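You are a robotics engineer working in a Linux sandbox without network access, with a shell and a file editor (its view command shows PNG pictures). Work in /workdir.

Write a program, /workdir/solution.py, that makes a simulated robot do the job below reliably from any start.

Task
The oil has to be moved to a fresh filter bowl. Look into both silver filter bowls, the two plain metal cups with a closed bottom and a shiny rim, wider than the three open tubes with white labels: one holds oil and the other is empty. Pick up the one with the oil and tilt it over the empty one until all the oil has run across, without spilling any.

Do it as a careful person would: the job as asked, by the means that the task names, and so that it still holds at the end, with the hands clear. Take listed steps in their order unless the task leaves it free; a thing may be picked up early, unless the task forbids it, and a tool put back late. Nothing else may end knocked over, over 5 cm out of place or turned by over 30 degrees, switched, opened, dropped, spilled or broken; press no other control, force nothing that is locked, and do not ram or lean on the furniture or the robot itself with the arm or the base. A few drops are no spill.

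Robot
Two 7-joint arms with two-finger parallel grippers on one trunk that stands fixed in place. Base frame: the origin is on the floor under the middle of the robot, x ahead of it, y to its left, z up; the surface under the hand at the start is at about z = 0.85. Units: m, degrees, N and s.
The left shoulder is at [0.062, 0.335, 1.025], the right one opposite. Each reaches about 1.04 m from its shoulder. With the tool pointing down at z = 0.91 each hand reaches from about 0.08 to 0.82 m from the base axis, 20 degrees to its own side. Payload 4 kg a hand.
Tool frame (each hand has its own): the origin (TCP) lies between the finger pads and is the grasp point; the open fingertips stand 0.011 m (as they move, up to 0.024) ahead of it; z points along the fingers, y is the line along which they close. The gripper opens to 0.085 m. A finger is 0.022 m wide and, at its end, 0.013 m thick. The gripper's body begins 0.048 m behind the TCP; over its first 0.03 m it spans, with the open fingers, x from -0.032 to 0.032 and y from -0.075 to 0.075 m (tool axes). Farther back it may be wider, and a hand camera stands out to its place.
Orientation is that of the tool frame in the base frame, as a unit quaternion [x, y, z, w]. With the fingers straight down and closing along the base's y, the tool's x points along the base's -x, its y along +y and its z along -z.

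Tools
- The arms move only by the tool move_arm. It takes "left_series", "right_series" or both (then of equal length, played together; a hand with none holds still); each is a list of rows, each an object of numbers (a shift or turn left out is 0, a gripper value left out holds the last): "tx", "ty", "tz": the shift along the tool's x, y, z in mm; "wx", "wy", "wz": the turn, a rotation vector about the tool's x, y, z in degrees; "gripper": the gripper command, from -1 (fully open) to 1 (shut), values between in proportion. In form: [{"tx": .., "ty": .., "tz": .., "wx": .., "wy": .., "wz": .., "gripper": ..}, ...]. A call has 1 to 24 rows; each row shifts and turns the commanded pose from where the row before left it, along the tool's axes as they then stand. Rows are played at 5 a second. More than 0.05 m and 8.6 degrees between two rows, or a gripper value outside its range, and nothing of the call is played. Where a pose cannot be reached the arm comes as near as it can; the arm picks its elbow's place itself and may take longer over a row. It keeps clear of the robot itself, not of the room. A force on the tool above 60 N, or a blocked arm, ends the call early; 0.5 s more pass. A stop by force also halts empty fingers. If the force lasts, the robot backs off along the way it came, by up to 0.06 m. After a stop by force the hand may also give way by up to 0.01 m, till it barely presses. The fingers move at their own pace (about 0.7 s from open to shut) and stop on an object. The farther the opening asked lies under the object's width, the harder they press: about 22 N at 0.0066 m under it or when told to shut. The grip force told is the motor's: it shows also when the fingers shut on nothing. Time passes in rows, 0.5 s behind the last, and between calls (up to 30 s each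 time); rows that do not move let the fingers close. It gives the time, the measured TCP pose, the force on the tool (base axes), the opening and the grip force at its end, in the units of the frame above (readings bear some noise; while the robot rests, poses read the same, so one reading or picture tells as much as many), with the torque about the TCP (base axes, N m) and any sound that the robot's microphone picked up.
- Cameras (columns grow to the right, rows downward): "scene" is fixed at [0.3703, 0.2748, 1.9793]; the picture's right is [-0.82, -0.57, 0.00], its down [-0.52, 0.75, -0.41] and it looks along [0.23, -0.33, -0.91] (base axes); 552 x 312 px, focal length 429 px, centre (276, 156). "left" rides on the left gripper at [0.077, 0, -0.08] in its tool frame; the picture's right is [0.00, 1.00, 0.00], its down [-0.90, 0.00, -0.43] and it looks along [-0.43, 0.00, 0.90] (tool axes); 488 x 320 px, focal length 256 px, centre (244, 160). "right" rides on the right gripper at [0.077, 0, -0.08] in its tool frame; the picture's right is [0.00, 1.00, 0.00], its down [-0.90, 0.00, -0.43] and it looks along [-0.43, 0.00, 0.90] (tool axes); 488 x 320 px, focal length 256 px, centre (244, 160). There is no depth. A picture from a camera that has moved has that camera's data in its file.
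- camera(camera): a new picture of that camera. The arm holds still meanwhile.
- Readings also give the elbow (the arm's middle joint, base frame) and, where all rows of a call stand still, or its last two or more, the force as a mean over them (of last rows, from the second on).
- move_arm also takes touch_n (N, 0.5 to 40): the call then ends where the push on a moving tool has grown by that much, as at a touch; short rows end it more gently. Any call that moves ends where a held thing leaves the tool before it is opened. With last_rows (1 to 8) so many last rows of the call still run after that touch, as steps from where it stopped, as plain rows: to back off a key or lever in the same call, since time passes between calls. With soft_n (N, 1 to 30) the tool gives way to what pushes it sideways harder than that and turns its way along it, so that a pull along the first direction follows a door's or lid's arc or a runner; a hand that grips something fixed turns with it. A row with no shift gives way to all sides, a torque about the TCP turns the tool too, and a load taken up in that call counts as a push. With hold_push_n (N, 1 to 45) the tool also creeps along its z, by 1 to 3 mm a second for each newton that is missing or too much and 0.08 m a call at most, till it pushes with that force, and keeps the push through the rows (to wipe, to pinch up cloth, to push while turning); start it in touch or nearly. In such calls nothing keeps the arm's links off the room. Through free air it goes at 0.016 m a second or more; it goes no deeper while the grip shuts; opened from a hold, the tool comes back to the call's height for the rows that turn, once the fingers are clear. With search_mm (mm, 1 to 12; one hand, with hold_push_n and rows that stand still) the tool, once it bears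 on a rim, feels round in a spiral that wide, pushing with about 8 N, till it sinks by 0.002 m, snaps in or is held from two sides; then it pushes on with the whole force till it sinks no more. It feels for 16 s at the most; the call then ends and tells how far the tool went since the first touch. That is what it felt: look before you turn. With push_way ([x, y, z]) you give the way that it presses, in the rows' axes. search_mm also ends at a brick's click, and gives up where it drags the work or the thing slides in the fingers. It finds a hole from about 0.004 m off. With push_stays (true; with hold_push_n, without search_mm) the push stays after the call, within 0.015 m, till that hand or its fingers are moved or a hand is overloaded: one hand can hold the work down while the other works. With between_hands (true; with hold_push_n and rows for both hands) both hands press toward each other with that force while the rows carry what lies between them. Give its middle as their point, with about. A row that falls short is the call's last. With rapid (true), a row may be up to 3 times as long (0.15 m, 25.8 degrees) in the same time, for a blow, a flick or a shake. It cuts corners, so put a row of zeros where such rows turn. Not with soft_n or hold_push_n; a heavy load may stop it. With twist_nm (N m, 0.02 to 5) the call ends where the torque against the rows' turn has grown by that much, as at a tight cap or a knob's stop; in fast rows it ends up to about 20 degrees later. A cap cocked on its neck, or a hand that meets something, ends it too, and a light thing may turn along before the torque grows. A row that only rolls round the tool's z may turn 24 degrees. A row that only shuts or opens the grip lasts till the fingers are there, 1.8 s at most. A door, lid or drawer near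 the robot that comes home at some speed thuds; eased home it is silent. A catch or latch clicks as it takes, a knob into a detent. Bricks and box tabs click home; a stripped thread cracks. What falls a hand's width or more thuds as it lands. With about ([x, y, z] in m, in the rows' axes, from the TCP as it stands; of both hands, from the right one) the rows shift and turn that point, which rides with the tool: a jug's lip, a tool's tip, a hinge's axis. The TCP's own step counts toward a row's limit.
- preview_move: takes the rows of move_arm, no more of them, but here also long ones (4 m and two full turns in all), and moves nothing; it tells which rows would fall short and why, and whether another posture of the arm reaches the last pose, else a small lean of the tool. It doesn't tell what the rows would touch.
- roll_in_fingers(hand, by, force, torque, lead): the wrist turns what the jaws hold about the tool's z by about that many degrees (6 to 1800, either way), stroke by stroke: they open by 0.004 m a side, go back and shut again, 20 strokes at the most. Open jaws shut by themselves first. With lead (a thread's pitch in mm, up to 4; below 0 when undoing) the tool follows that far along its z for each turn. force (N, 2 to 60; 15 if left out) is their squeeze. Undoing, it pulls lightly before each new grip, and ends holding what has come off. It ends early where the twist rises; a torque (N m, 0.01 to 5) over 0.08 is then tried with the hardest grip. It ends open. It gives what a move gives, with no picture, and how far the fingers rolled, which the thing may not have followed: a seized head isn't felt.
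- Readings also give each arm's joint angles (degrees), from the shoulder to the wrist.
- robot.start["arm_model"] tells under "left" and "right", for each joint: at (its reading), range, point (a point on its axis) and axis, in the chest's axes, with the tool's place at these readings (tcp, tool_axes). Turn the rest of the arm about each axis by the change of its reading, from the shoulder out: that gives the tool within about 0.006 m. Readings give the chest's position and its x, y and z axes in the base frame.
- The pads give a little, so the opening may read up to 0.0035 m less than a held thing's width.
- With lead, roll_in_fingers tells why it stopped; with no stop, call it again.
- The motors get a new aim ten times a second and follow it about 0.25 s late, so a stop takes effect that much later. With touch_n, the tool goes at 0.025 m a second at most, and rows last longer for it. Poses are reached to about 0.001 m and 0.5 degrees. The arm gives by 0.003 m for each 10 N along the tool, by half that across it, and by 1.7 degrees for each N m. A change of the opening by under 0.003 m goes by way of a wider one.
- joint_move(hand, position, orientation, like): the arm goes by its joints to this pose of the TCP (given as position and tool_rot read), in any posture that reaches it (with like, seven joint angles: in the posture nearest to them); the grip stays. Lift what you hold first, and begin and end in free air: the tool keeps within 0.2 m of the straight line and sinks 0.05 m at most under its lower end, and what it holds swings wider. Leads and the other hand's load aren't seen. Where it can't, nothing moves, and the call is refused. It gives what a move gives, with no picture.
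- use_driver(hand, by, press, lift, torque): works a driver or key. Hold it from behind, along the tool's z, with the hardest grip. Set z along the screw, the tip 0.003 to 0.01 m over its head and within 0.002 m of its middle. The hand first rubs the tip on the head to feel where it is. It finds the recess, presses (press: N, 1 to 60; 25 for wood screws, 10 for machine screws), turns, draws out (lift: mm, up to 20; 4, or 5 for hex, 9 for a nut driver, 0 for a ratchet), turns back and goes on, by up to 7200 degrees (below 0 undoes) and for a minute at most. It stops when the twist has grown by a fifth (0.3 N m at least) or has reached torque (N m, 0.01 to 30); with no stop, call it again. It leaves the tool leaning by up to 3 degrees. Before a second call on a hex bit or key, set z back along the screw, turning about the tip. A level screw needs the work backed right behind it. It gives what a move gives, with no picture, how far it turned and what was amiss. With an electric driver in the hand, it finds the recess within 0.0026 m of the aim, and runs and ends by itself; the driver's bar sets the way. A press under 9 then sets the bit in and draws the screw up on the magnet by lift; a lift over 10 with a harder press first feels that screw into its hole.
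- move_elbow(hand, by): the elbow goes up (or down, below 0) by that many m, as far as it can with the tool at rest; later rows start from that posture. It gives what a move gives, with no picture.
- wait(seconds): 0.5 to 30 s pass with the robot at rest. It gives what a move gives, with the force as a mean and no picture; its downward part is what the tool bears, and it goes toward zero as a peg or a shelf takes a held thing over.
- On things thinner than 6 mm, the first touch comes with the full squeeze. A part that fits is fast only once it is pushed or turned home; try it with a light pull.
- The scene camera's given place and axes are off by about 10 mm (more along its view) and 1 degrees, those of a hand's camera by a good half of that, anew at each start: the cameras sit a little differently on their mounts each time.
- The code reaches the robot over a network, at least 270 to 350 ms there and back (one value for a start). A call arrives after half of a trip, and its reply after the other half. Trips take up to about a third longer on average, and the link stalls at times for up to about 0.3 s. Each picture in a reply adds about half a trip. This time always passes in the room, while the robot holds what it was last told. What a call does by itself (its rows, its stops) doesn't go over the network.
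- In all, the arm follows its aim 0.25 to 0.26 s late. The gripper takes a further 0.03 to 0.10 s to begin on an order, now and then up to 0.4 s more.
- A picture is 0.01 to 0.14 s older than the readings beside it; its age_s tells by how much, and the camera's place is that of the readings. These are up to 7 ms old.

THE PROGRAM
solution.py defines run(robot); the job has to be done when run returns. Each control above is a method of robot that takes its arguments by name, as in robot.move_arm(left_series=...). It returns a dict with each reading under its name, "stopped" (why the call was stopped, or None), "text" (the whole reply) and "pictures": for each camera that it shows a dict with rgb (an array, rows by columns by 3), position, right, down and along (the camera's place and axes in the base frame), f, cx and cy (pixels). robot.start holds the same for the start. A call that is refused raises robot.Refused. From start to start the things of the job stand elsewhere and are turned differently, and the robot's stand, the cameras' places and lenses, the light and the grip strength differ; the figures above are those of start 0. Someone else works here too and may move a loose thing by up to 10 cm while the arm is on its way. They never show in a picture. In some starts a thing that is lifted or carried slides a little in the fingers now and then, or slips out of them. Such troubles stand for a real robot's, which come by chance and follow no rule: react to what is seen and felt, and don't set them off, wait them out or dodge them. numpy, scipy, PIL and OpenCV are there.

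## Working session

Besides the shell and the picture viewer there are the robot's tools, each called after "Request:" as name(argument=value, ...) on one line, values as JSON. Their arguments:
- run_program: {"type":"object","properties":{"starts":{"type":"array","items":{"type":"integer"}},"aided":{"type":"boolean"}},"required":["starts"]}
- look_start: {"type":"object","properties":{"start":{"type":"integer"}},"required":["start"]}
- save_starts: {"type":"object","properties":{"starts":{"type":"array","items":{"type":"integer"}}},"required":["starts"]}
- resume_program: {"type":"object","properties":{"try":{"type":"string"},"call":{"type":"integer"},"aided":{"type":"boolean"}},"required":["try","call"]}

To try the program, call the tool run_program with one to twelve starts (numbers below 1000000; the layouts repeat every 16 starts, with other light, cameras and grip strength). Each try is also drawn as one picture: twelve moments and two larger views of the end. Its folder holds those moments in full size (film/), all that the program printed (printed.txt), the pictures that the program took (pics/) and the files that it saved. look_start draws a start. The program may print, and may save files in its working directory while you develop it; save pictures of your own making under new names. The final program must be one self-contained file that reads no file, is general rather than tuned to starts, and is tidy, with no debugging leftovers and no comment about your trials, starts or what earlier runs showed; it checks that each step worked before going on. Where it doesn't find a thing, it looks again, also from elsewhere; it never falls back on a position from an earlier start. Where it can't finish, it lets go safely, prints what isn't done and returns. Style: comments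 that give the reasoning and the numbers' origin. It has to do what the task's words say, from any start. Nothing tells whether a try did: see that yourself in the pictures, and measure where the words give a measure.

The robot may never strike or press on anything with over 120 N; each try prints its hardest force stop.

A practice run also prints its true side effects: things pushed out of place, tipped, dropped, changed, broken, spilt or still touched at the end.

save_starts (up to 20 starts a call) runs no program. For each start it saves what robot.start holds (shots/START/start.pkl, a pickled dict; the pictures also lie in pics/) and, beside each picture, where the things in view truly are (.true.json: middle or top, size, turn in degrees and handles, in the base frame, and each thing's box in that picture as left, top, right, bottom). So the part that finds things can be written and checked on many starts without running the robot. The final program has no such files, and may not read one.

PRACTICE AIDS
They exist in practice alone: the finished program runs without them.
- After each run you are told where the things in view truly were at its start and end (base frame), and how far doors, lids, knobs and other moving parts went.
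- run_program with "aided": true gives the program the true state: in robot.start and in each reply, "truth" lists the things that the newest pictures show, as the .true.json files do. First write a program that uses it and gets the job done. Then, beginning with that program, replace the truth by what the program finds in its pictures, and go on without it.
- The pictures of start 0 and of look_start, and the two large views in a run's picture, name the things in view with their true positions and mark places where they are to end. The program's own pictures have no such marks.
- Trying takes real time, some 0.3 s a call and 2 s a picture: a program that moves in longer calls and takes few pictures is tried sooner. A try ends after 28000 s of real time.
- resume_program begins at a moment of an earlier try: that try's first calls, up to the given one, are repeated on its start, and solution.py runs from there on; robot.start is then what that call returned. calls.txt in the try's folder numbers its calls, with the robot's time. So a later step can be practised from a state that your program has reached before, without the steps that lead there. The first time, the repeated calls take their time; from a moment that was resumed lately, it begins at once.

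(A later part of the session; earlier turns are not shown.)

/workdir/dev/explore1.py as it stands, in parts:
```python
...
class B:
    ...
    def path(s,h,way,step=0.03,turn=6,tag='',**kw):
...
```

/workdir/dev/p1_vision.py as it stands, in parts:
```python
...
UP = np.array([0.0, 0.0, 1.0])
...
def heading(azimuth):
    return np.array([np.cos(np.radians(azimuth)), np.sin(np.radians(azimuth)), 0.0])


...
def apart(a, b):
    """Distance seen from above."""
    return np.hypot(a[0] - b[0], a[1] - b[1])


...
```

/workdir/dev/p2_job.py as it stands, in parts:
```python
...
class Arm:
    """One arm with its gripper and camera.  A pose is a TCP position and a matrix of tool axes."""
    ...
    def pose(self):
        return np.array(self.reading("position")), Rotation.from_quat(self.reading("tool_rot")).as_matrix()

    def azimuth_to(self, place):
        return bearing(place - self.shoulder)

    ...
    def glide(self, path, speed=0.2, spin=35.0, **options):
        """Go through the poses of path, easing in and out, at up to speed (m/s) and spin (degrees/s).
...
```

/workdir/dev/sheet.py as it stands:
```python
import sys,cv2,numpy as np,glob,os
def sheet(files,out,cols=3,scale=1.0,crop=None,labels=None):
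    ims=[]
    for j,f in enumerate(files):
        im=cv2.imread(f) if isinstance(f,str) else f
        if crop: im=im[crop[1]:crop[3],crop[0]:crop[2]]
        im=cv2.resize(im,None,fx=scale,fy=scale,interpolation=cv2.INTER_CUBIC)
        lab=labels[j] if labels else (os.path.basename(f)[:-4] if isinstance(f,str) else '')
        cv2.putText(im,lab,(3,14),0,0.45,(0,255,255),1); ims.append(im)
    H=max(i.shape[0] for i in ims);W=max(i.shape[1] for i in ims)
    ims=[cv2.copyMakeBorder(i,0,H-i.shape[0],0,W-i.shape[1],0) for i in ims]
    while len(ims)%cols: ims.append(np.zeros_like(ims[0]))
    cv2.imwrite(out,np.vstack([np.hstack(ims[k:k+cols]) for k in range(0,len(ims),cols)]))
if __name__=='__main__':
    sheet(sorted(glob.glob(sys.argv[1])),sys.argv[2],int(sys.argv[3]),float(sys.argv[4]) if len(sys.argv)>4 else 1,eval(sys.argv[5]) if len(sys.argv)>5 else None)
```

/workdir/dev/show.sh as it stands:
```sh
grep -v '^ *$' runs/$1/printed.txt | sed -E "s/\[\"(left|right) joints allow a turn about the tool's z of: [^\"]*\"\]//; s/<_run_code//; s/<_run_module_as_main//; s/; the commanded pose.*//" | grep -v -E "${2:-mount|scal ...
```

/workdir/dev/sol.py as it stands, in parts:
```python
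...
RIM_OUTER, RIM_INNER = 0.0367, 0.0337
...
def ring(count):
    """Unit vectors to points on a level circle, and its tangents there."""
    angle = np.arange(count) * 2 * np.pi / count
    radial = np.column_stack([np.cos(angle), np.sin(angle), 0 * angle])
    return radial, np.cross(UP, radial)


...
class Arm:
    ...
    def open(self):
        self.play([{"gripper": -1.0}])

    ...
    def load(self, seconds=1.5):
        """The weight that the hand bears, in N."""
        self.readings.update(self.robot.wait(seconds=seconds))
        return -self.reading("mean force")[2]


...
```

View /workdir/runs/007_start14/film.png

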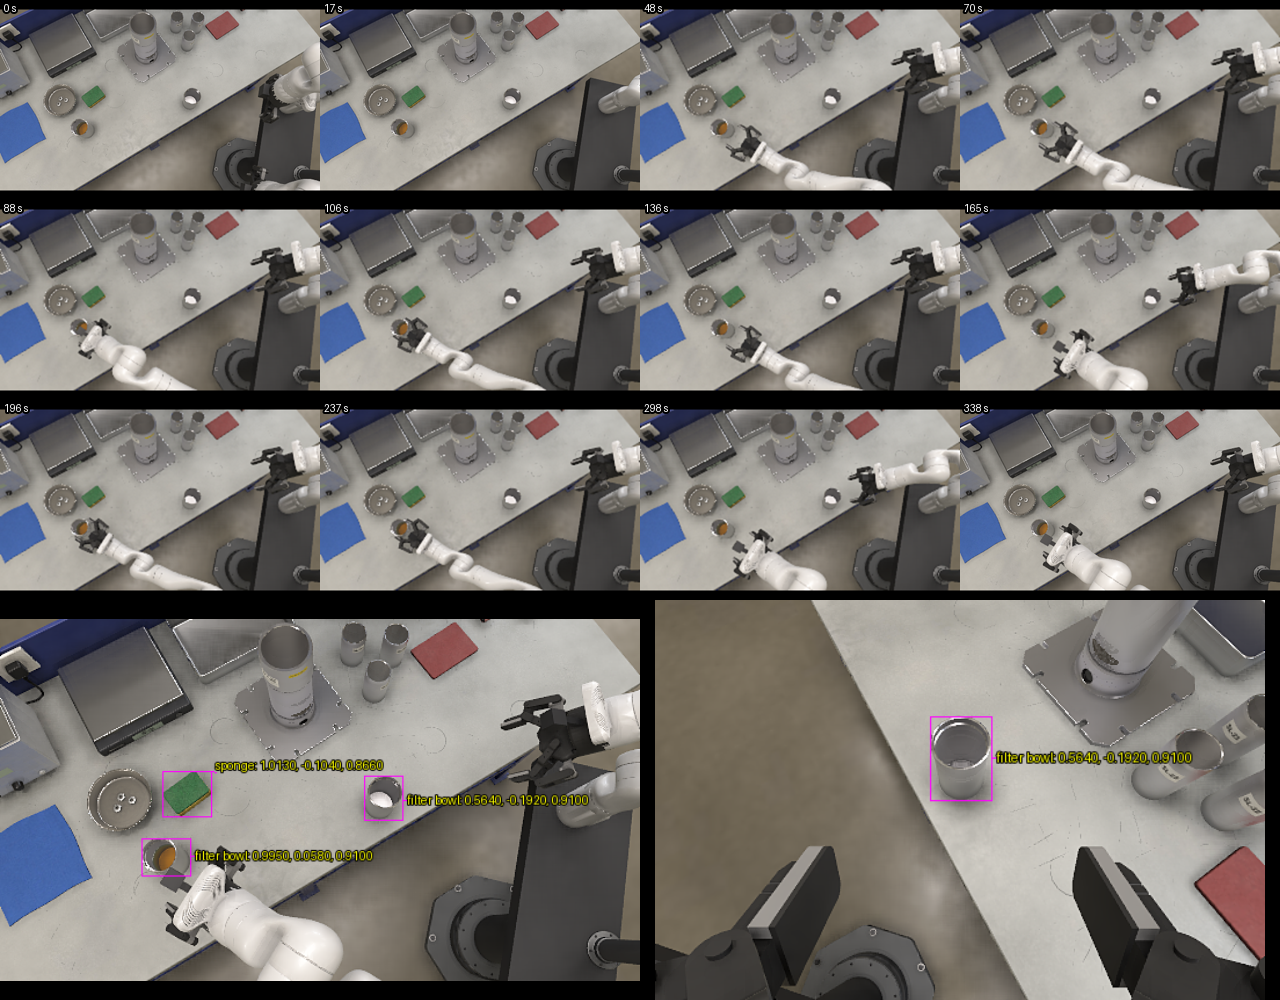

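```bash
cd /workdir && dev/show.sh 007_start4 "mount|scale" | sed -n '/^\[19\]/,/^\[41\]/p'; python3 - <<'E'
import pickle,numpy as np,sys
sys.path.insert(0,'dev')
from sol import *
L=pickle.load(open('runs/007_start4/log.pkl','rb'))
for i in range(32,40):
    n,k,r,t=L[i]
    if n=='camera': 
        print(i,[ (x['name'],x['centre'],x['size'],x.get('tilt')) for x in r['truth']]); continue
    R=Rotation.from_quat(r['left_tool_rot']).as_matrix()
    F=np.array(r['left_ft_force'])-[0,0,-4.2];M=np.array(r['left_moment'])
    print(i,r['left_position'],F,M,'closest',(np.cross(F,M)/(F@F)@R).round(3),'Fdir',(F@R).round(1),r['left_elbow'],r['right_position'],r['right_elbow'])
E
ls runs/007_start4/pics | head -40; head -5 runs/007_start4/calls.txt; sed -n 18,22p runs/007_start14/calls.txt | cut -c1-200
```

```text
[19] cam left look<pick_up truth [([0.629, -0.073, 0.91], 0), ([0.559, -0.365, 0.91], 0)]
     rim err [0.4 0.3 0. ] 0.66 slack 0.008
[20] 58.0 pick_up left [0.6283, -0.0704, 0.9257] q[44, 52, 14, 118, 2, -69, -11] F[-0.2, 0.2, 0.3] w0.0853   
[21] 59.7 shut<pick_up left [0.6282, -0.0708, 0.9257] q[44, 52, 14, 118, 2, -69, -11] F[0.1, 0.8, -0.7] w0.0717 [-0.12, -0.19, 0.19]  
[22] cam left look<check_grip<pick_up truth [([0.63, -0.072, 0.91], 0), ([0.559, -0.365, 0.91], 0)]
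     grip [44.1 -0.2 -6.3] 11.2 0.65
[23] 63.5 pick_up left [0.6277, -0.0698, 0.9708] q[45, 44, 14, 118, 3, -61, -11] F[0.3, 0.0, -4.3] w0.0717   
[24] cam left look<check_grip<pick_up truth [([0.629, -0.071, 0.955], 1), ([0.559, -0.365, 0.91], 0)]
     grip [43.8 -0.  -6.4] 11.3 0.66
[25] cam right look<watch_target<bring_to_target truth [([0.629, -0.071, 0.955], 1), ([0.559, -0.365, 0.91], 0)]
     rim err [ 0.2 -3.3  0. ] 0.47 slack 0.003
     rim other [ 0.69  -0.432  0.97 ] 0.18
     rim other [ 0.525 -0.514  0.97 ] 0.17
[26] 68.4 carry<bring_to_target left [0.627, -0.1525, 0.9694] q[52, 47, 13, 108, -7, -52, -7] F[-0.5, 0.0, -3.4] w0.0717   
[27] cam left look<check_grip<bring_to_target truth [([0.629, -0.153, 0.954], 1), ([0.559, -0.365, 0.91], 0)]
     grip [44.2 -0.4 -5.7] 11.4 0.64
[28] cam right look<watch_target<bring_to_target truth [([0.629, -0.153, 0.954], 1), ([0.559, -0.365, 0.91], 0)]
     rim err [ 0.  -3.2  0. ] 0.47 slack 0.003
     rim other [ 0.69  -0.432  0.97 ] 0.18
     rim other [ 0.525 -0.514  0.97 ] 0.17
[29] 73.8 carry<bring_to_target left [0.6301, -0.2622, 0.9713] q[63, 53, 17, 90, -23, -38, 0] F[0.6, -0.3, -4.3] w0.0717   
[30] cam left look<check_grip<bring_to_target truth [([0.631, -0.263, 0.956], 1), ([0.559, -0.365, 0.91], 0)]
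     grip [44.  -0.3 -6.5] 11.2 0.64
[31] cam right look<watch_target<bring_to_target truth [([0.631, -0.263, 0.956], 1), ([0.559, -0.365, 0.91], 0)]
     rim err [-0.1 -3.1  0. ] 0.46 slack 0.003
     rim other [ 0.666 -0.252  0.97 ] 0.43
     rim other [ 0.525 -0.514  0.97 ] 0.17
     rim other [ 0.69  -0.433  0.97 ] 0.18
[32] 80.9 tilt_to<pour left [0.5969, -0.3089, 1.0205] q[88, 62, 52, 81, -52, -20, 46] F[0.8, 0.2, -3.9] w0.0717   
[33] 83.2 load<pour left [0.597, -0.3088, 1.0207] q[88, 62, 52, 81, -52, -20, 46] F[0.3, 0.2, -3.9] w0.0717 [0.05, 0.17, -4.27]  
[34] cam left look<check_grip<check_aim truth [([0.605, -0.301, 1.01], 45), ([0.559, -0.365, 0.91], 0)]
     grip [44.2  0.6 -6.1] 11.1 0.64
     rim err [ 0.3 -1.2  0. ] 0.75 slack 0.012
[35] 87.8 tilt_to<pour left [0.597, -0.3077, 1.0261] q[90, 65, 57, 81, -53, -18, 51] F[-2.3, -0.4, 6.0] w0.0717   
[36] 89.2 tilt_to<pour left [0.5968, -0.3081, 1.0259] q[91, 66, 58, 81, -55, -18, 52] F[-4.6, 1.2, 12.6] w0.0717   
looking again: the left arm fell short by 0.007 m
[37] 91.3 tilt_to<tilt_back<recover left [0.6002, -0.3057, 1.0183] q[88, 62, 51, 82, -50, -21, 44] F[-0.3, 2.4, 10.6] w0.0717   
[38] 92.7 tilt_to<tilt_back<recover left [0.6, -0.3056, 1.0188] q[88, 62, 52, 82, -51, -20, 45] F[-1.3, 4.5, 7.7] w0.0717   
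[39] 96.3 tilt_to<tilt_back<recover left [0.627, -0.2639, 0.9619] q[64, 55, 18, 90, -24, -40, 1] F[-0.9, 0.1, -4.4] w0.0717   
[40] 97.7 tilt_to<tilt_back<recover left [0.6292, -0.2634, 0.9707] q[63, 54, 18, 90, -23, -38, 0] F[-0.6, -0.3, -4.4] w0.0717   
[41] 99.7 set_down<recover left [0.6298, -0.2623, 0.937] q[63, 57, 17, 90, -22, -42, -1] F[-0.7, 0.5, -3.9] w0.0709   
32 [0.5969, -0.3089, 1.0205] [0.8 0.2 0.3] [-0.08  0.04  0.01] closest [ 0.075 -0.015 -0.001] Fdir [-0.1 -0.6  0.6] [0.079, -0.042, 1.2136] [0.3715, -0.3539, 1.2076] [-0.1586, -0.312, 1.3844]
33 [0.597, -0.3088, 1.0207] [0.3 0.2 0.3] [-0.09  0.04  0.  ] closest [ 0.191 -0.003 -0.012] Fdir [ 0.  -0.4  0.1] [0.079, -0.042, 1.2136] [0.3715, -0.3539, 1.2076] [-0.1586, -0.312, 1.3844]
000_left.json
000_left.png
000_right.json
000_right.png
000_scene.json
000_scene.png
005_scene.json
005_scene.png
007_right.json
007_right.png
010_right.json
010_right.png
012_right.json
012_right.png
015_right.json
015_right.png
022_right.json
022_right.png
023_left.json
023_left.png
026_left.json
026_left.png
030_left.json
030_left.png
032_left.json
032_left.png
033_right.json
033_right.png
036_left.json
036_left.png
037_right.json
037_right.png
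040_left.json
040_left.png
041_right.json
041_right.png
045_left.json
045_left.png
061_right.json
061_right.png
1 8.2 s joint_move
2 16.8 s joint_move
3 17.1 s camera
4 21.4 s move_arm
5 21.7 s camera
18 51.6 s move_arm
19 54.3 s move_arm
20 54.7 s camera
21 58.2 s move_arm
22 60.7 s move_armTraceback (most recent call last):
  File "<stdin>", line 8, in <module>
KeyError: 'size'
```

```bash
cd /workdir && python3 - <<'E'
import pickle,numpy as np,sys
sys.path.insert(0,'dev')
from sol import *
from sheet import sheet
L=pickle.load(open('runs/007_start4/log.pkl','rb'))
for i in range(32,40):
    n,k,r,t=L[i]
    if n=='camera': 
        print(i,r['truth']); continue
    R=Rotation.from_quat(r['left_tool_rot']).as_matrix()
    F=np.array(r['left_ft_force'])-[0,0,-4.2];M=np.array(r['left_moment'])-[-0.09,0.04,0]
    print(i,r['left_position'],F,M,'closest(tool)',(np.cross(F,M)/(F@F)@R).round(3),'Fdir',(F@R).round(1))
    c=np.array([0.559,-0.365,0.97])
    rad,_=ring(72); P=(c+RIM_OUTER*rad-r['left_position'])@R
    j=P[:,1].argmin(); print('   rim in tool: min y',P[j].round(3), 'centre',((c-r['left_position'])@R).round(3))
ims=[cv2.cvtColor(L[i][2]['pictures'][L[i][1]['camera']]['rgb'],cv2.COLOR_RGB2BGR) for i in (31,34,67,70)]
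sheet(ims,'dev/a.png',2,1.5)
L=pickle.load(open('runs/007_start1/log.pkl','rb'))
for i,(n,k,r,t) in enumerate(L):
    if 'tilt_to' in t:
        R=Rotation.from_quat(r['left_tool_rot']).as_matrix()
        print(i,r['left_position'],r['left_ft_force'],r['left_moment'],r['left_joint angles'])
E
```

```text
32 [0.5969, -0.3089, 1.0205] [0.8 0.2 0.3] [0.01 0.   0.01] closest(tool) [0.002 0.005 0.006] Fdir [-0.1 -0.6  0.6]
   rim in tool: min y [-0.013  0.058  0.003] centre [ 0.012  0.084 -0.002]
33 [0.597, -0.3088, 1.0207] [0.3 0.2 0.3] [0. 0. 0.] closest(tool) [0. 0. 0.] Fdir [ 0.  -0.4  0.1]
   rim in tool: min y [-0.013  0.058  0.003] centre [ 0.012  0.084 -0.002]
34 [{'name': 'filter bowl', 'centre': [0.605, -0.301, 1.01], 'size': [0.074, 0.072, 0.12], 'yaw': 143.0, 'tilt': 45, 'foot_top_z': [0.939, 1.08]}, {'name': 'filter bowl', 'centre': [0.559, -0.365, 0.91], 'size': [0.074, 0.072, 0.12], 'yaw': -64.0, 'tilt': 0, 'foot_top_z': [0.85, 0.97]}, {'name': 'filter housing', 'centre': [0.757, -0.452, 0.995], 'size': [0.228, 0.228, 0.29], 'yaw': -131.0, 'tilt': 0, 'foot_top_z': [0.85, 1.14]}, {'name': 'metal sleeve', 'centre': [0.569, -0.548, 0.905], 'size': [0.06, 0.058, 0.11], 'yaw': -123.0, 'tilt': 0, 'foot_top_z': [0.85, 0.96]}, {'name': 'metal sleeve', 'centre': [0.647, -0.633, 0.905], 'size': [0.06, 0.058, 0.11], 'yaw': -143.0, 'tilt': 0, 'foot_top_z': [0.85, 0.96]}, {'name': 'metal sleeve', 'centre': [0.548, -0.654, 0.905], 'size': [0.06, 0.058, 0.11], 'yaw': -133.0, 'tilt': 0, 'foot_top_z': [0.85, 0.96]}, {'name': 'sponge', 'centre': [0.938, -0.132, 0.866], 'corners': [[0.935, -0.186, 0.853], [0.989, -0.114, 0.853], [0.941, -0.078, 0.867], [0.887, -0.15, 0.879]], 'top_z': 0.882}]
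35 [0.597, -0.3077, 1.0261] [-2.3 -0.4 10.2] [-0.19  0.69 -0.08] closest(tool) [ 0.025  0.043 -0.047] Fdir [ 6.8 -7.3 -3.1]
   rim in tool: min y [-0.007  0.064  0.003] centre [ 0.023  0.086 -0.003]
36 [0.5968, -0.3081, 1.0259] [-4.6  1.2 16.8] [-0.26  1.12 -0.14] closest(tool) [ 0.022  0.041 -0.047] Fdir [ 10.1 -12.7  -6.5]
   rim in tool: min y [-0.007  0.064  0.003] centre [ 0.022  0.085 -0.003]
37 [0.6002, -0.3057, 1.0183] [-0.3  2.4 14.8] [-0.2   0.86 -0.3 ] closest(tool) [ 0.024  0.031 -0.047] Fdir [  8.6 -11.8  -3.4]
   rim in tool: min y [-0.008  0.059  0.002] centre [ 0.017  0.085 -0.003]
38 [0.6, -0.3056, 1.0188] [-1.3  4.5 11.9] [-0.07  0.74 -0.28] closest(tool) [ 0.017  0.031 -0.051] Fdir [  5.4 -10.6  -4.8]
   rim in tool: min y [-0.009  0.06   0.002] centre [ 0.017  0.085 -0.003]
39 [0.627, -0.2639, 0.9619] [-0.9  0.1 -0.2] [ 0.09 -0.06 -0.01] closest(tool) [ 0.053  0.034 -0.005] Fdir [-0.3  0.4 -0.7]
   rim in tool: min y [ 0.01   0.085 -0.001] centre [ 0.01   0.122 -0.001]
27 [0.6814, -0.0419, 1.0215] [1.0, -0.4, -3.3] [-0.07, 0.03, -0.01] [54.8, 43.9, 28.7, 112.6, -6.8, -53.4, 28.6]
30 [0.6823, -0.0404, 1.018] [-0.1, -1.3, -4.0] [-0.08, 0.06, 0.0] [58.5, 46.8, 33.9, 112.9, -8.0, -55.3, 35.0]
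32 [0.68, -0.0436, 1.0212] [0.2, 0.5, -4.1] [-0.04, 0.08, -0.04] [62.9, 49.0, 38.5, 112.8, -11.3, -55.6, 43.5]
34 [0.6782, -0.0452, 1.026] [0.3, 0.9, -3.4] [-0.06, 0.04, 0.0] [66.1, 51.3, 42.9, 113.1, -12.4, -56.9, 50.8]
36 [0.6742, -0.051, 1.0292] [-0.1, 0.0, -2.9] [-0.08, 0.05, 0.01] [69.7, 54.1, 47.2, 113.1, -14.2, -57.4, 58.3]
38 [0.6683, -0.0604, 1.0389] [0.2, 0.1, -2.4] [-0.04, 0.01, 0.0] [74.2, 57.7, 52.9, 112.9, -16.5, -57.6, 67.5]
40 [0.656, -0.0775, 1.0501] [0.5, 0.6, -2.7] [-0.01, 0.04, -0.01] [80.0, 64.8, 61.6, 112.9, -18.4, -58.8, 81.2]
43 [0.6814, -0.0398, 1.0212] [0.1, -0.5, -2.1] [-0.07, 0.0, 0.06] [55.2, 43.7, 29.3, 112.7, -6.8, -52.6, 28.8]
44 [0.7099, 0.0045, 0.9669] [-0.4, 0.2, -2.3] [-0.02, -0.01, -0.03] [28.8, 47.1, 9.4, 111.4, 12.8, -59.9, -11.7]
```

View /workdir/dev/a.png

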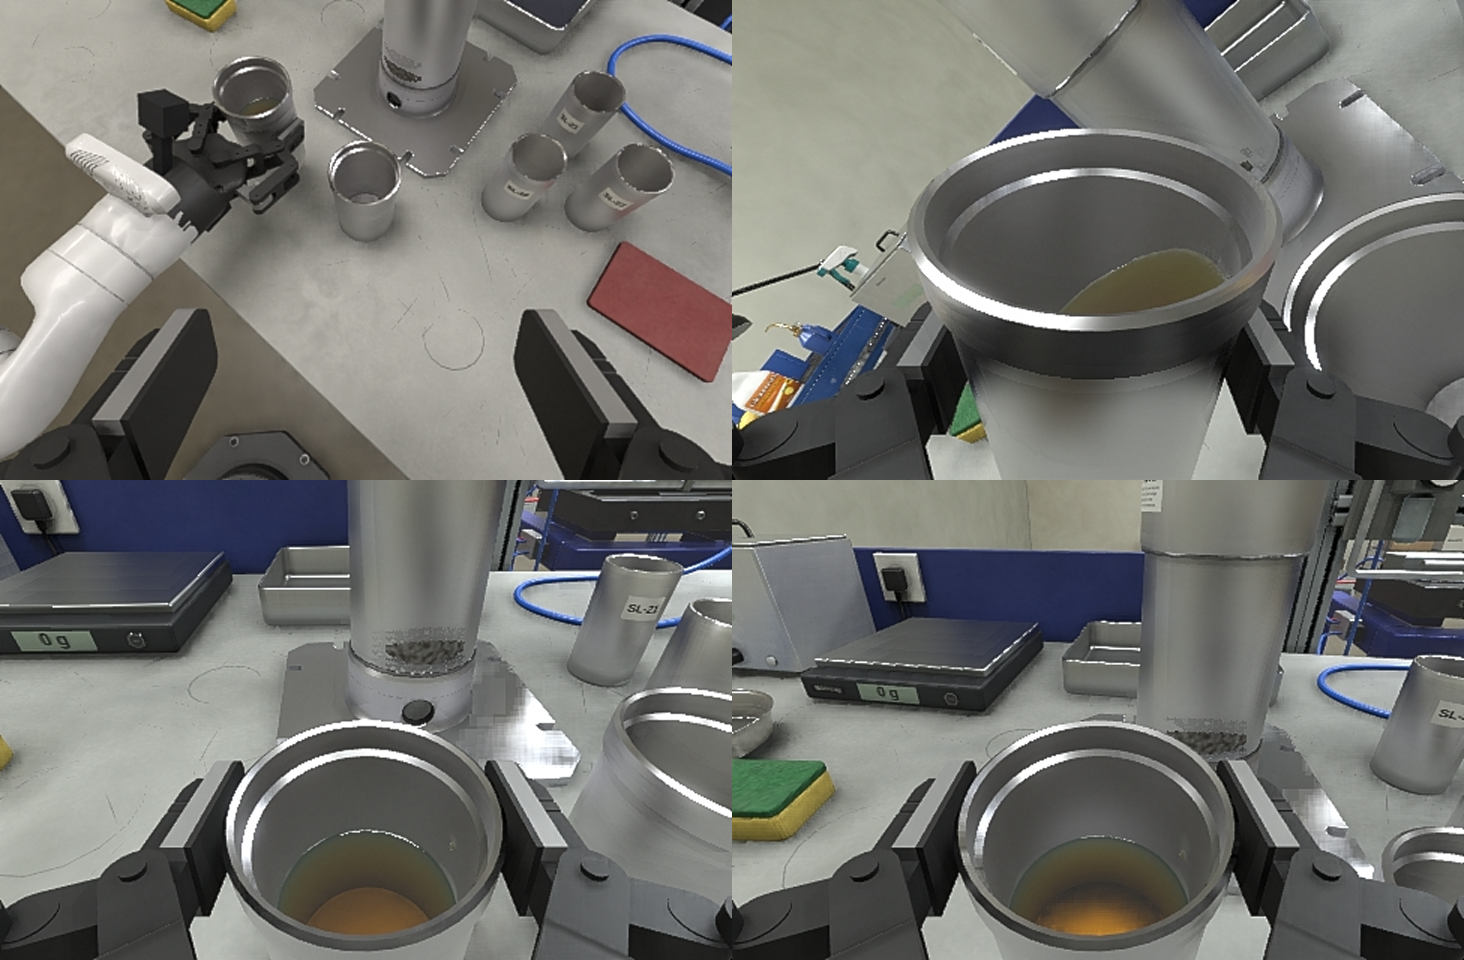

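```bash
cd /workdir && python3 - <<'E'
import pickle,numpy as np
for run in ('007_start4','007_start14','007_start1'):
    L=pickle.load(open(f'runs/{run}/log.pkl','rb'))
    print(run)
    for i,(n,k,r,t) in enumerate(L):
        if r.get('left_grasp_force',0)>1:
            b=[(x['centre'],x['tilt']) for x in r.get('truth',[]) if x['name']=='filter bowl']
            if i<75: print(i,t[:22],r['left_position'],r['left_gripper_width'],r['left_grasp_force'],r['left_ft_force'],b[:1], [l for l in r['text'].split('\n') if 'sound' in l or 'hear' in l])
E
cat > dev/x1.py <<'E'

def run(robot):
    print(robot.start.keys())
    robot.start.setdefault("arm_model", {"left": {"point": [0, [0.062, 0.335, 0]]}, "right": {"point": [0, [0.062, -0.335, 0]]}})
    rd = dict(robot.start); rd.update(robot.wait(seconds=0.5))
    arm = Arm(robot, "left", rd)
    def show(tag, s=None):
        print(tag, rd["time_s"], rd["left_position"], "r", round(apart(arm.pose[0], arm.shoulder), 3), rd["left_joint angles"], rd["left_ft_force"], rd["left_gripper_width"], s)
    p0, R = arm.pose
    inward = -heading(arm.azimuth_to(p0))
    show("start")
    show("diag 30", arm.glide([(p0 + 0.03 * inward + 0.045 * UP, R)], speed=0.05))
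    show("again", arm.glide([(p0 + 0.03 * inward + 0.045 * UP, R)], speed=0.05))
    show("diag 60", arm.glide([(p0 + 0.06 * inward + 0.045 * UP, R)], speed=0.05))
    for back in (0.06, 0.04, 0.03, 0.02, 0.01, 0.0):
        show(f"down {back}", arm.glide([(p0 + back * inward + 0.01 * UP, R)], speed=0.05))
        show(f"  up {back}", arm.glide([(p0 + back * inward + 0.045 * UP, R)], speed=0.05))
    show("in", arm.glide([(p0 + 0.06 * inward + 0.045 * UP, R)], speed=0.05))
    for by in (-0.04, -0.04, -0.04):
        show("in", arm.glide([(p0 + 0.06 * inward + 0.045 * UP, R)], speed=0.05))
        r = robot.move_elbow(hand="left", by=by); rd.update(r); show("elbow", (r["left_elbow"], r["stopped"]))
        show(f"down", arm.glide([(p0 + 0.01 * UP, R)], speed=0.05))
        show(f"  up", arm.glide([(p0 + 0.045 * UP, R)], speed=0.05))
    show("in", arm.glide([(p0 + 0.06 * inward + 0.045 * UP, R)], speed=0.05))
    show("down", arm.glide([(p0, R)], speed=0.05))
    print(' ' * 3000)
E
cat dev/p1_vision.py dev/p2_job.py dev/x1.py > solution.py
```

```text
007_start4
21 shut<pick_up<_run_code [0.6282, -0.0708, 0.9257] 0.0717 22.7 [0.1, 0.8, -0.7] [([0.63, -0.072, 0.91], 0)] []
23 pick_up [0.6277, -0.0698, 0.9708] 0.0717 23.1 [0.3, 0.0, -4.3] [([0.629, -0.071, 0.955], 1)] []
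26 carry<bring_to_target [0.627, -0.1525, 0.9694] 0.0717 22.4 [-0.5, 0.0, -3.4] [([0.629, -0.153, 0.954], 1)] []
29 carry<bring_to_target [0.6301, -0.2622, 0.9713] 0.0717 22.7 [0.6, -0.3, -4.3] [([0.631, -0.263, 0.956], 1)] []
32 tilt_to<pour [0.5969, -0.3089, 1.0205] 0.0717 22.6 [0.8, 0.2, -3.9] [([0.605, -0.301, 1.009], 45)] []
33 load<pour<_run_code [0.597, -0.3088, 1.0207] 0.0717 23.0 [0.3, 0.2, -3.9] [([0.605, -0.301, 1.01], 45)] []
35 tilt_to<pour [0.597, -0.3077, 1.0261] 0.0717 22.5 [-2.3, -0.4, 6.0] [([0.606, -0.298, 1.017], 54)] []
36 tilt_to<pour [0.5968, -0.3081, 1.0259] 0.0717 23.0 [-4.6, 1.2, 12.6] [([0.606, -0.299, 1.017], 54)] []
37 tilt_to<tilt_back<reco [0.6002, -0.3057, 1.0183] 0.0717 23.3 [-0.3, 2.4, 10.6] [([0.608, -0.297, 1.007], 45)] []
38 tilt_to<tilt_back<reco [0.6, -0.3056, 1.0188] 0.0717 22.6 [-1.3, 4.5, 7.7] [([0.608, -0.297, 1.008], 46)] []
39 tilt_to<tilt_back<reco [0.627, -0.2639, 0.9619] 0.0717 22.8 [-0.9, 0.1, -4.4] [([0.629, -0.265, 0.946], 1)] []
40 tilt_to<tilt_back<reco [0.6292, -0.2634, 0.9707] 0.0717 22.9 [-0.6, -0.3, -4.4] [([0.631, -0.264, 0.955], 1)] []
41 set_down<recover [0.6298, -0.2623, 0.937] 0.0709 20.7 [-0.7, 0.5, -3.9] [([0.631, -0.263, 0.92], 1)] []
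42 set_down<recover [0.6285, -0.2635, 0.9273] 0.0709 20.9 [-0.3, 0.2, -2.1] [([0.63, -0.265, 0.91], 0)] []
64 shut<pick_up<_run_code [0.6298, -0.2641, 0.925] 0.0724 22.6 [-1.5, 0.5, 1.2] [([0.631, -0.265, 0.91], 0)] []
66 pick_up [0.6303, -0.2615, 0.9685] 0.0739 22.6 [0.6, 0.1, -4.1] [([0.63, -0.262, 0.914], 1)] []
69 carry<bring_to_target [0.6397, -0.269, 0.9989] 0.0739 22.8 [-0.6, -0.7, -4.1] [([0.646, -0.274, 0.945], 8)] []
72 tilt_to<pour [0.5833, -0.3322, 1.0487] 0.0 18.8 [0.4, -0.5, 1.5] [([0.66, -0.229, 0.886], 89)] []
007_start14
19 shut<pick_up<_run_code [0.9942, 0.0579, 0.9248] 0.0713 31.3 [-1.0, -0.2, -0.5] [([0.996, 0.057, 0.91], 0)] []
21 pick_up [0.9911, 0.0596, 0.926] 0.0713 31.7 [-1.1, 0.6, -3.8] [([0.993, 0.059, 0.911], 2)] []
22 set_down<recover [0.9921, 0.0587, 0.9288] 0.0708 31.2 [-0.3, 0.2, -3.0] [([0.994, 0.058, 0.911], 1)] []
23 set_down<recover [0.9943, 0.0584, 0.9286] 0.0708 31.0 [0.7, -0.8, -2.1] [([0.997, 0.058, 0.911], 2)] []
41 shut<pick_up<_run_code [0.9967, 0.0575, 0.9254] 0.071 32.0 [-0.1, -0.1, -0.3] [([0.998, 0.057, 0.91], 0)] []
43 pick_up [0.9931, 0.0582, 0.9266] 0.071 31.6 [-0.2, 0.3, -3.3] [([0.994, 0.058, 0.911], 2)] []
44 set_down<recover [0.9946, 0.0581, 0.9398] 0.071 32.0 [-0.2, 1.1, 2.8] [([0.995, 0.058, 0.91], 0)] []
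45 set_down<recover [0.9947, 0.0581, 0.9398] 0.071 31.9 [-0.4, 0.3, 0.2] [([0.995, 0.058, 0.91], 0)] []
63 shut<pick_up<_run_code [0.9914, 0.0574, 0.9255] 0.0708 31.8 [0.9, 0.0, -0.6] [([0.994, 0.057, 0.91], 0)] []
65 pick_up [0.9892, 0.0588, 0.9268] 0.0708 31.9 [0.1, 0.0, -3.8] [([0.992, 0.058, 0.911], 2)] []
66 set_down<recover [0.9897, 0.0583, 0.9305] 0.0708 31.0 [-0.7, -0.6, -4.0] [([0.992, 0.058, 0.915], 0)] []
67 set_down<recover [0.9924, 0.0575, 0.9256] 0.0708 31.8 [0.4, 0.5, 3.1] [([0.995, 0.057, 0.91], 0)] []
007_start1
19 shut<pick_up<_run_code [0.7504, 0.0689, 0.9249] 0.0722 23.8 [-1.2, -0.1, -0.4] [([0.753, 0.068, 0.91], 0)] []
21 pick_up [0.7509, 0.0699, 0.9696] 0.0722 24.1 [0.7, -0.2, -3.5] [([0.754, 0.068, 0.955], 1)] []
24 carry<bring_to_target [0.7103, 0.0029, 0.9677] 0.0722 23.9 [-0.2, 0.8, -3.1] [([0.713, 0.001, 0.953], 0)] []
27 tilt_to<pour [0.6814, -0.0419, 1.0215] 0.0722 23.4 [1.0, -0.4, -3.3] [([0.689, -0.035, 1.011], 44)] []
28 load<pour<_run_code [0.6816, -0.0426, 1.0211] 0.0722 23.9 [-0.6, 0.0, -4.5] [([0.69, -0.035, 1.01], 44)] []
30 tilt_to<pour [0.6823, -0.0404, 1.018] 0.0722 23.6 [-0.1, -1.3, -4.0] [([0.692, -0.032, 1.009], 54)] []
32 tilt_to<pour [0.68, -0.0436, 1.0212] 0.0722 23.4 [0.2, 0.5, -4.1] [([0.69, -0.034, 1.015], 65)] []
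34 tilt_to<pour [0.6782, -0.0452, 1.026] 0.0722 23.7 [0.3, 0.9, -3.4] [([0.689, -0.035, 1.022], 76)] []
36 tilt_to<pour [0.6742, -0.051, 1.0292] 0.0722 23.7 [-0.1, 0.0, -2.9] [([0.685, -0.04, 1.028], 88)] []
38 tilt_to<pour [0.6683, -0.0604, 1.0389] 0.0722 23.4 [0.2, 0.1, -2.4] [([0.679, -0.05, 1.042], 101)] []
40 tilt_to<pour [0.656, -0.0775, 1.0501] 0.0722 23.7 [0.5, 0.6, -2.7] [([0.665, -0.069, 1.059], 125)] []
41 load<pour<_run_code [0.6563, -0.0772, 1.0503] 0.0722 23.0 [-0.1, -0.6, -2.0] [([0.666, -0.069, 1.059], 125)] []
43 tilt_to<tilt_back<pour [0.6814, -0.0398, 1.0212] 0.0722 23.8 [0.1, -0.5, -2.1] [([0.69, -0.033, 1.01], 45)] []
44 tilt_to<tilt_back<pour [0.7099, 0.0045, 0.9669] 0.0722 23.4 [-0.4, 0.2, -2.3] [([0.713, 0.002, 0.952], 1)] []
46 carry<put_back [0.7497, 0.07, 0.9682] 0.0722 23.7 [-0.2, 0.4, -2.7] [([0.753, 0.069, 0.953], 1)] []
48 set_down<put_back [0.7501, 0.0683, 0.936] 0.0722 24.1 [-0.7, -0.2, -1.8] [([0.753, 0.067, 0.921], 1)] []
49 set_down<put_back [0.75, 0.0705, 0.9249] 0.0722 23.6 [-0.8, 0.4, -0.9] [([0.753, 0.069, 0.91], 0)] []
```

Request:
resume_program(try="007_start14", call=20, aided=true)

```text
start 14: the program ran to its end; ended at 124 s after 31 calls; force stops 0; side effects: bowl is still touched; picture: runs/008_start14/film.png
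truly, at the start (base frame, m): filter bowl middle [0.996, 0.057, 0.91], turned -44.0 degrees; filter bowl middle [0.564, -0.192, 0.91], turned 155.0 degrees
truly, at the end (base frame, m): filter bowl middle [0.992, 0.058, 0.911], turned -42.0 degrees; filter bowl middle [0.564, -0.192, 0.91], turned 155.0 degrees; sponge middle [1.013, -0.104, 0.866]; nut middle [1.135, -0.056, 0.868], turned -95.0 degrees; nut middle [1.162, -0.029, 0.868], turned -135.0 degrees; steel parts dish middle [1.155, -0.047, 0.871], turned -135.0 degrees; nut middle [1.162, -0.056, 0.868], turned -115.0 degrees; microfibre cloth middle [1.316, 0.139, 0.853]; ultrasonic bath power button middle [1.363, -0.068, 0.876], slid to -0.0 (shut 0.0, open 0.002); ultrasonic bath timer knob middle [1.401, -0.02, 0.882], turned to 0.0 degrees (shut 0.0, open 270.0)
truly, parts that move: ultrasonic bath timer knob turns from 0 (shut) to 270 (open) degrees: 0 at the start, 0 to 0 on the way, 0 at the end; ultrasonic bath power button slides from 0 (shut) to 2 (open) mm: -0 at the start, -0 to -0 on the way, -0 at the end
```

```bash
cd /workdir && grep -v '^ *$' runs/008_start14/printed.txt | sed 's/; the commanded.*//' | cut -c1-220
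```

```text
dict_keys(['stopped', 'text', 'time_s', 'left_position', 'left_tool_rot', 'left_ft_force', 'left_moment', 'left_gripper_width', 'left_grasp_force', 'left_joint angles', 'left_elbow', 'right_position', 'right_tool_rot', '
start 54.1 [0.9942, 0.0582, 0.9253] r 0.972 [23.0, 73.8, 19.9, 49.9, 6.8, -23.4, -25.0] [0.1, -0.6, -1.3] 0.0712 None
diag 30 57.5 [0.9662, 0.0662, 0.9752] r 0.943 [23.9, 65.0, 18.7, 60.5, 9.0, -25.2, -24.6] [0.1, 0.1, -3.9] 0.0707 None
again 59.9 [0.9652, 0.0673, 0.9648] r 0.942 [23.9, 65.8, 19.0, 60.9, 8.4, -26.4, -24.3] [-0.2, -0.7, -3.4] 0.0707 None
diag 60 62.0 [0.9366, 0.0751, 0.9705] r 0.912 [26.3, 62.3, 21.7, 69.9, 7.4, -31.7, -24.7] [-0.4, 0.0, -4.1] 0.0707 None
down 0.06 64.1 [0.9362, 0.0752, 0.9359] r 0.912 [25.8, 65.7, 21.4, 69.6, 6.4, -34.8, -24.1] [0.0, -0.3, -1.3] 0.0714 None
  up 0.06 66.2 [0.9367, 0.076, 0.9697] r 0.912 [25.9, 62.3, 21.0, 69.9, 7.4, -31.7, -24.1] [0.3, -0.6, -4.4] 0.0714 None
down 0.04 69.1 [0.9558, 0.0695, 0.9359] r 0.932 [25.0, 67.6, 20.6, 63.6, 6.1, -30.3, -24.0] [-0.3, -0.3, -3.0] 0.0714 None
  up 0.04 71.1 [0.9552, 0.0691, 0.9697] r 0.932 [24.3, 64.3, 19.2, 64.1, 8.9, -28.5, -24.8] [0.2, -0.5, -3.8] 0.0714 None
down 0.03 73.4 [0.966, 0.0673, 0.9403] r 0.943 [24.3, 68.6, 20.1, 60.5, 6.4, -29.0, -23.6] [1.0, 0.8, 2.4] 0.0714 None
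  up 0.03 75.5 [0.9653, 0.0674, 0.9653] r 0.942 [24.3, 65.8, 20.0, 60.8, 9.0, -26.1, -25.6] [0.2, -0.6, -3.5] 0.0714 None
down 0.02 77.5 [0.976, 0.0621, 0.9442] r 0.954 [24.0, 69.6, 20.2, 56.9, 7.2, -26.6, -25.2] [-0.2, 1.1, 3.7] 0.0714 None
  up 0.02 79.4 [0.9744, 0.064, 0.9615] r 0.952 [23.5, 67.1, 18.8, 57.5, 9.9, -24.0, -25.8] [0.2, -0.1, -4.2] 0.0714 None
down 0.01 81.2 [0.9851, 0.0618, 0.9444] r 0.962 [23.1, 70.8, 19.5, 54.0, 8.0, -25.3, -25.2] [-2.2, 0.9, 3.2] 0.0714 None
  up 0.01 83.1 [0.984, 0.0616, 0.9476] r 0.961 [23.2, 69.6, 18.9, 54.0, 8.9, -22.3, -25.1] [-0.6, -0.2, -3.6] 0.0714 None
down 0.0 85.5 [0.995, 0.0573, 0.9444] r 0.973 [22.8, 72.0, 19.1, 50.0, 7.8, -22.0, -25.0] [-0.5, -0.2, -3.0] 0.0714 None
  up 0.0 87.9 [0.9926, 0.0595, 0.9449] r 0.97 [21.7, 70.8, 16.6, 50.5, 11.3, -20.3, -25.5] [0.2, -0.1, -4.6] 0.0714 stopped in row 5 (left hand): the arm was blocked
in 91.3 [0.9371, 0.075, 0.9678] r 0.913 [24.6, 62.2, 18.6, 69.6, 7.7, -31.4, -22.2] [-0.2, -0.4, -3.1] 0.0714 None
in 92.8 [0.9357, 0.0752, 0.97] r 0.911 [25.1, 62.0, 19.1, 70.1, 6.6, -32.1, -21.8] [-1.3, -0.1, -3.8] 0.0714 None
elbow 95.0 [0.9355, 0.0748, 0.9703] r 0.911 [36.5, 67.6, 44.9, 70.7, 12.3, -34.6, -50.1] [0.0, 0.2, -4.2] 0.0714 ([0.3799, 0.1058, 1.1823], None)
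down 97.9 [0.9944, 0.0571, 0.944] r 0.973 [30.4, 75.8, 42.6, 50.6, 13.5, -24.6, -53.1] [-2.6, 0.9, 5.0] 0.0714 None
  up 99.8 [0.9932, 0.0603, 0.9451] r 0.971 [29.7, 74.1, 40.1, 50.9, 18.4, -22.5, -54.4] [-0.1, -0.5, -4.8] 0.0714 None
in 102.5 [0.9375, 0.0736, 0.9861] r 0.913 [36.4, 66.6, 45.0, 70.2, 13.1, -34.0, -51.0] [-0.8, -0.4, -5.1] 0.0714 None
elbow 104.3 [0.9377, 0.0735, 0.9858] r 0.914 [41.9, 72.8, 61.3, 70.5, 15.6, -36.6, -69.3] [0.9, 0.1, -4.0] 0.0714 ([0.3658, 0.0654, 1.1439], None)
down 107.2 [0.9938, 0.0586, 0.9441] r 0.972 [34.7, 80.4, 59.6, 51.4, 15.3, -27.4, -71.7] [-2.1, 0.3, 4.2] 0.0714 None
  up 109.2 [0.995, 0.059, 0.9618] r 0.973 [34.1, 77.4, 56.7, 50.9, 22.0, -24.9, -73.9] [0.1, 0.0, -4.5] 0.0714 None
in 112.1 [0.9361, 0.0746, 0.9703] r 0.912 [41.9, 73.6, 60.9, 70.8, 15.4, -36.5, -68.8] [0.4, -0.2, -4.1] 0.0714 None
elbow 113.8 [0.9369, 0.0744, 0.9701] r 0.913 [44.8, 79.9, 73.5, 70.8, 15.8, -38.8, -82.5] [0.2, -0.1, -4.3] 0.0714 ([0.3596, 0.0447, 1.0929], None)
down 116.5 [0.994, 0.0572, 0.9442] r 0.972 [37.3, 84.9, 72.7, 51.2, 16.4, -28.0, -86.4] [-2.5, 0.9, 5.0] 0.0714 None
  up 118.4 [0.9945, 0.059, 0.9612] r 0.972 [36.8, 82.1, 70.5, 51.3, 22.0, -28.1, -87.8] [-0.5, -0.1, -3.5] 0.0714 None
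in 121.1 [0.9363, 0.075, 0.9705] r 0.912 [44.6, 79.4, 73.2, 70.8, 17.2, -39.3, -83.4] [-0.7, -0.5, -3.5] 0.0714 None
down 124.0 [0.9939, 0.0572, 0.9441] r 0.972 [37.5, 85.4, 72.9, 51.3, 13.6, -27.9, -84.4] [-5.2, 0.9, 13.1] 0.0714 None
```

```bash
cd /workdir && python3 - <<'E'
import pickle,numpy as np,sys
sys.path.insert(0,'dev')
from sol import *
from sheet import sheet
L=pickle.load(open('runs/007_start1/log.pkl','rb'))
idx=[i for i,(n,k,r,t) in enumerate(L) if n=='camera' and 'check_aim' in t]
print(idx)
ims=[cv2.cvtColor(L[i][2]['pictures'][L[i][1]['camera']]['rgb'],cv2.COLOR_RGB2BGR) for i in idx[1:]]
sheet(ims,'dev/a.png',3,1.1,labels=[str(i) for i in idx[1:]])
E
grep -v '^ *$' runs/002_start0/printed.txt | grep -i -E "short|reach|commanded" | cut -c1-300 | head -20; cat dev/explore1.py | head -80
```

```text
[29, 31, 33, 35, 37, 39, 42]
right hand out of reach, approached as far as the arm can: row 9 (row 9: joint 6, 7 at its end (1 is at the shoulder); short by 0.011 m and 0.0 degrees)
## down t 128.5 stop stopped in row 7 (left hand): the force on the tool changed by as much as was asked; the commanded pose now lies on the row's line, as far along as the tool got pics [] L [0.9061, 0.236, 0.9253] [0.9, 60.7, -8.8, 84.4, 0.7, -45.0, 7.4] F [0.7, -0.1, -0.3] [0.05, -0.01, -0.03] w 
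import pickle
def pose(r,h): return np.array(r[h+'_position']),Rot.from_quat(r[h+'_tool_rot']).as_matrix()
class B:
    def __init__(s,robot): s.robot=robot; s.r=robot.start; s.log=[]
    def note(s,tag,r):
        s.r=r if 'left_position' in r else s.r
        print('##',tag,'t',r.get('time_s'),'stop',r.get('stopped'),'pics',list(r.get('pictures',{})),'L',r.get('left_position'),r.get('left_joint angles'),'F',r.get('left_ft_force'),r.get('left_moment'),'w',r.get('left_gripper_width'),r.get('left_grasp_force'))
        s.log.append((tag,r)); pickle.dump(s.log,open('log.pkl','wb'))
        return r
    def path(s,h,way,step=0.03,turn=6,tag='',**kw):
        p,R=pose(s.r,h); rows=[]
        for p1,R1 in way:
            w=Rot.from_matrix(R.T@R1).as_rotvec()
            n=int(max(1,np.ceil(np.linalg.norm(p1-p)/step),np.ceil(np.degrees(np.linalg.norm(w))/turn)))
            d=(p1-p)/n
            for i in range(n):
                t=R.T@d*1000; ww=np.degrees(w/n)
                rows.append(dict(tx=t[0],ty=t[1],tz=t[2],wx=ww[0],wy=ww[1],wz=ww[2])); R=R@rotv(w/n)
            p=p1
        for i in range(0,len(rows),24):
            r=s.note(tag,s.robot.move_arm(**{h+'_series':[{k:float(v) for k,v in x.items()} for x in rows[i:i+24]]},**kw))
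        print('   err',(pose(s.r,h)[0]-p).round(4),np.degrees(Rot.from_matrix(pose(s.r,h)[1].T@R).as_rotvec()).round(2))
        return r
    def cam(s,c,tag): return s.note(tag+'_'+c,s.robot.camera(camera=c))
def run(robot):
    b=B(robot); k=Kin(robot.start,'left'); kr=Kin(robot.start,'right')
    print(robot.start['truth'])
    T=robot.start['truth']; T=T['things'] if isinstance(T,dict) else T
    o,e=[np.array(t['centre']) for t in T[:2]]
    az=lambda p,k=k:np.degrees(np.arctan2(*(p-k.shoulder)[1::-1]))
    u=lambda a:np.array([np.cos(np.radians(a)),np.sin(np.radians(a)),0])
    def jm(h,p,R,k,seed):
        seed=np.radians(seed); q=k.ik(p,R,seed,rest=seed); print('like',np.degrees(q).round())
        return b.note('jm',robot.joint_move(hand=h,position=[float(x) for x in p],orientation=Rot.from_matrix(R).as_quat().tolist(),like=np.degrees(q).tolist()))
    p,R=pose(b.r,'right')
    r=b.path('right',[(np.array([0.25,-0.5,1.3]),R)],tag='park')
    print(r['text'])
    a=az(e); p=e+[0,0,0.15]-0.03*u(a)
    r=jm('left',p+[0,0,.1]-0.05*u(a),side(a,45),k,[-a,20,0,80,0,20,0]); print(r['text'])
    b.cam('scene','a')
    b.path('left',[(p,side(a,45))],tag='look_e'); r=b.cam('left','look_e'); print(r['text'], r.get('truth'))
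    a=az(o); p=o+[0,0,0.14]-0.05*u(a)
    b.path('left',[(p,side(a,35))],tag='look_o'); r=b.cam('left','look_o'); print(r.get('truth'))
    T=r['truth']; T=T['things'] if isinstance(T,dict) else T
    o=min((np.array(t['centre']) for t in T),key=lambda c:np.linalg.norm(c-o))
    G=side(a,10); g=o+[0,0,0.015]
    b.path('left',[(g-0.12*u(a)+[0,0,.12],side(a,25)),(g-0.12*u(a),G)],tag='pre'); b.cam('left','pre'); b.cam('scene','pre')
    b.path('left',[(g-0.06*u(a),G)],tag='pre2',step=.015); b.cam('left','pre2')
    b.path('left',[(g-0.003*u(a),G)],tag='in',step=.01); b.cam('left','in')
    r=b.note('w0',robot.wait(seconds=2))
    r=b.note('shut',robot.move_arm(left_series=[{'gripper':1}])); print(r['text'])
    b.cam('left','shut')
    p,R=pose(b.r,'left')
    b.path('left',[(p+[0,0,.03],R)],tag='lift',step=.01)
    r=b.note('w1',robot.wait(seconds=2)); b.cam('left','lift'); b.cam('scene','lift')
    a2=az(e); G2=side(a2,10); right=G2[:,1]; fwd=u(a2)
    lip=np.array([0,0,0.045])+0.003*fwd+0.037*right   # from the TCP, upright
    def pp(t,back,h):
        Q=rotv(fwd*np.radians(t)); L=np.array([e[0],e[1],0.97+h])-back*right
        return L-Q@lip,Q@G2
    b.path('left',[pp(0,0.06,0.03)],tag='carry',step=.02,turn=3); b.cam('left','carry')
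    # observer
    ao=a2+90; po=np.array([e[0],e[1],1.16])-0.17*u(ao)
    try:
        jm('right',po,side(ao,40),kr,[20,10,0,100,0,20,0]); b.cam('right','obs')
    except Exception as ex: print(ex)
    b.path('left',[pp(15,0.045,0.03),pp(30,0.025,0.03),pp(40,0.015,0.03)],tag='t40',step=.01,turn=3); b.cam('right','t40');b.cam('left','t40')
    for t in range(50,131,10):
        h=np.interp(t,[40,90],[0.03,0.02])
        b.path('left',[pp(t-5,0.015,h),pp(t,0.015,h)],tag=f't{t}',step=.01,turn=1.3)
        r=b.note('w',robot.wait(seconds=1)); print(r['text'].split('\n')[-1])
        b.cam('right',f't{t}')
        if t in(70,90,130): b.cam('left',f't{t}'); b.cam('scene',f't{t}')
    b.path('left',[pp(t,0.015,np.interp(t,[40,90],[0.03,0.02])) for t in range(120,39,-10)]+[pp(30,0.025,0.03),pp(15,0.045,0.03),pp(0,0.06,0.03)],tag='back',step=.02,turn=5)
    r=b.note('w1',robot.wait(seconds=2)); b.cam('left','back');b.cam('right','back')
    b.path('left',[(p+[0,0,.02],R)],tag='home',step=.02,turn=3)
    b.path('left',[(p-[0,0,.005],R)],tag='down',step=.004,touch_n=4)
    r=b.note('open',robot.move_arm(left_series=[{'gripper':-1}]))
    b.path('left',[(p-0.12*u(a),R)],tag='out',step=.02)
    b.cam('left','out')
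```

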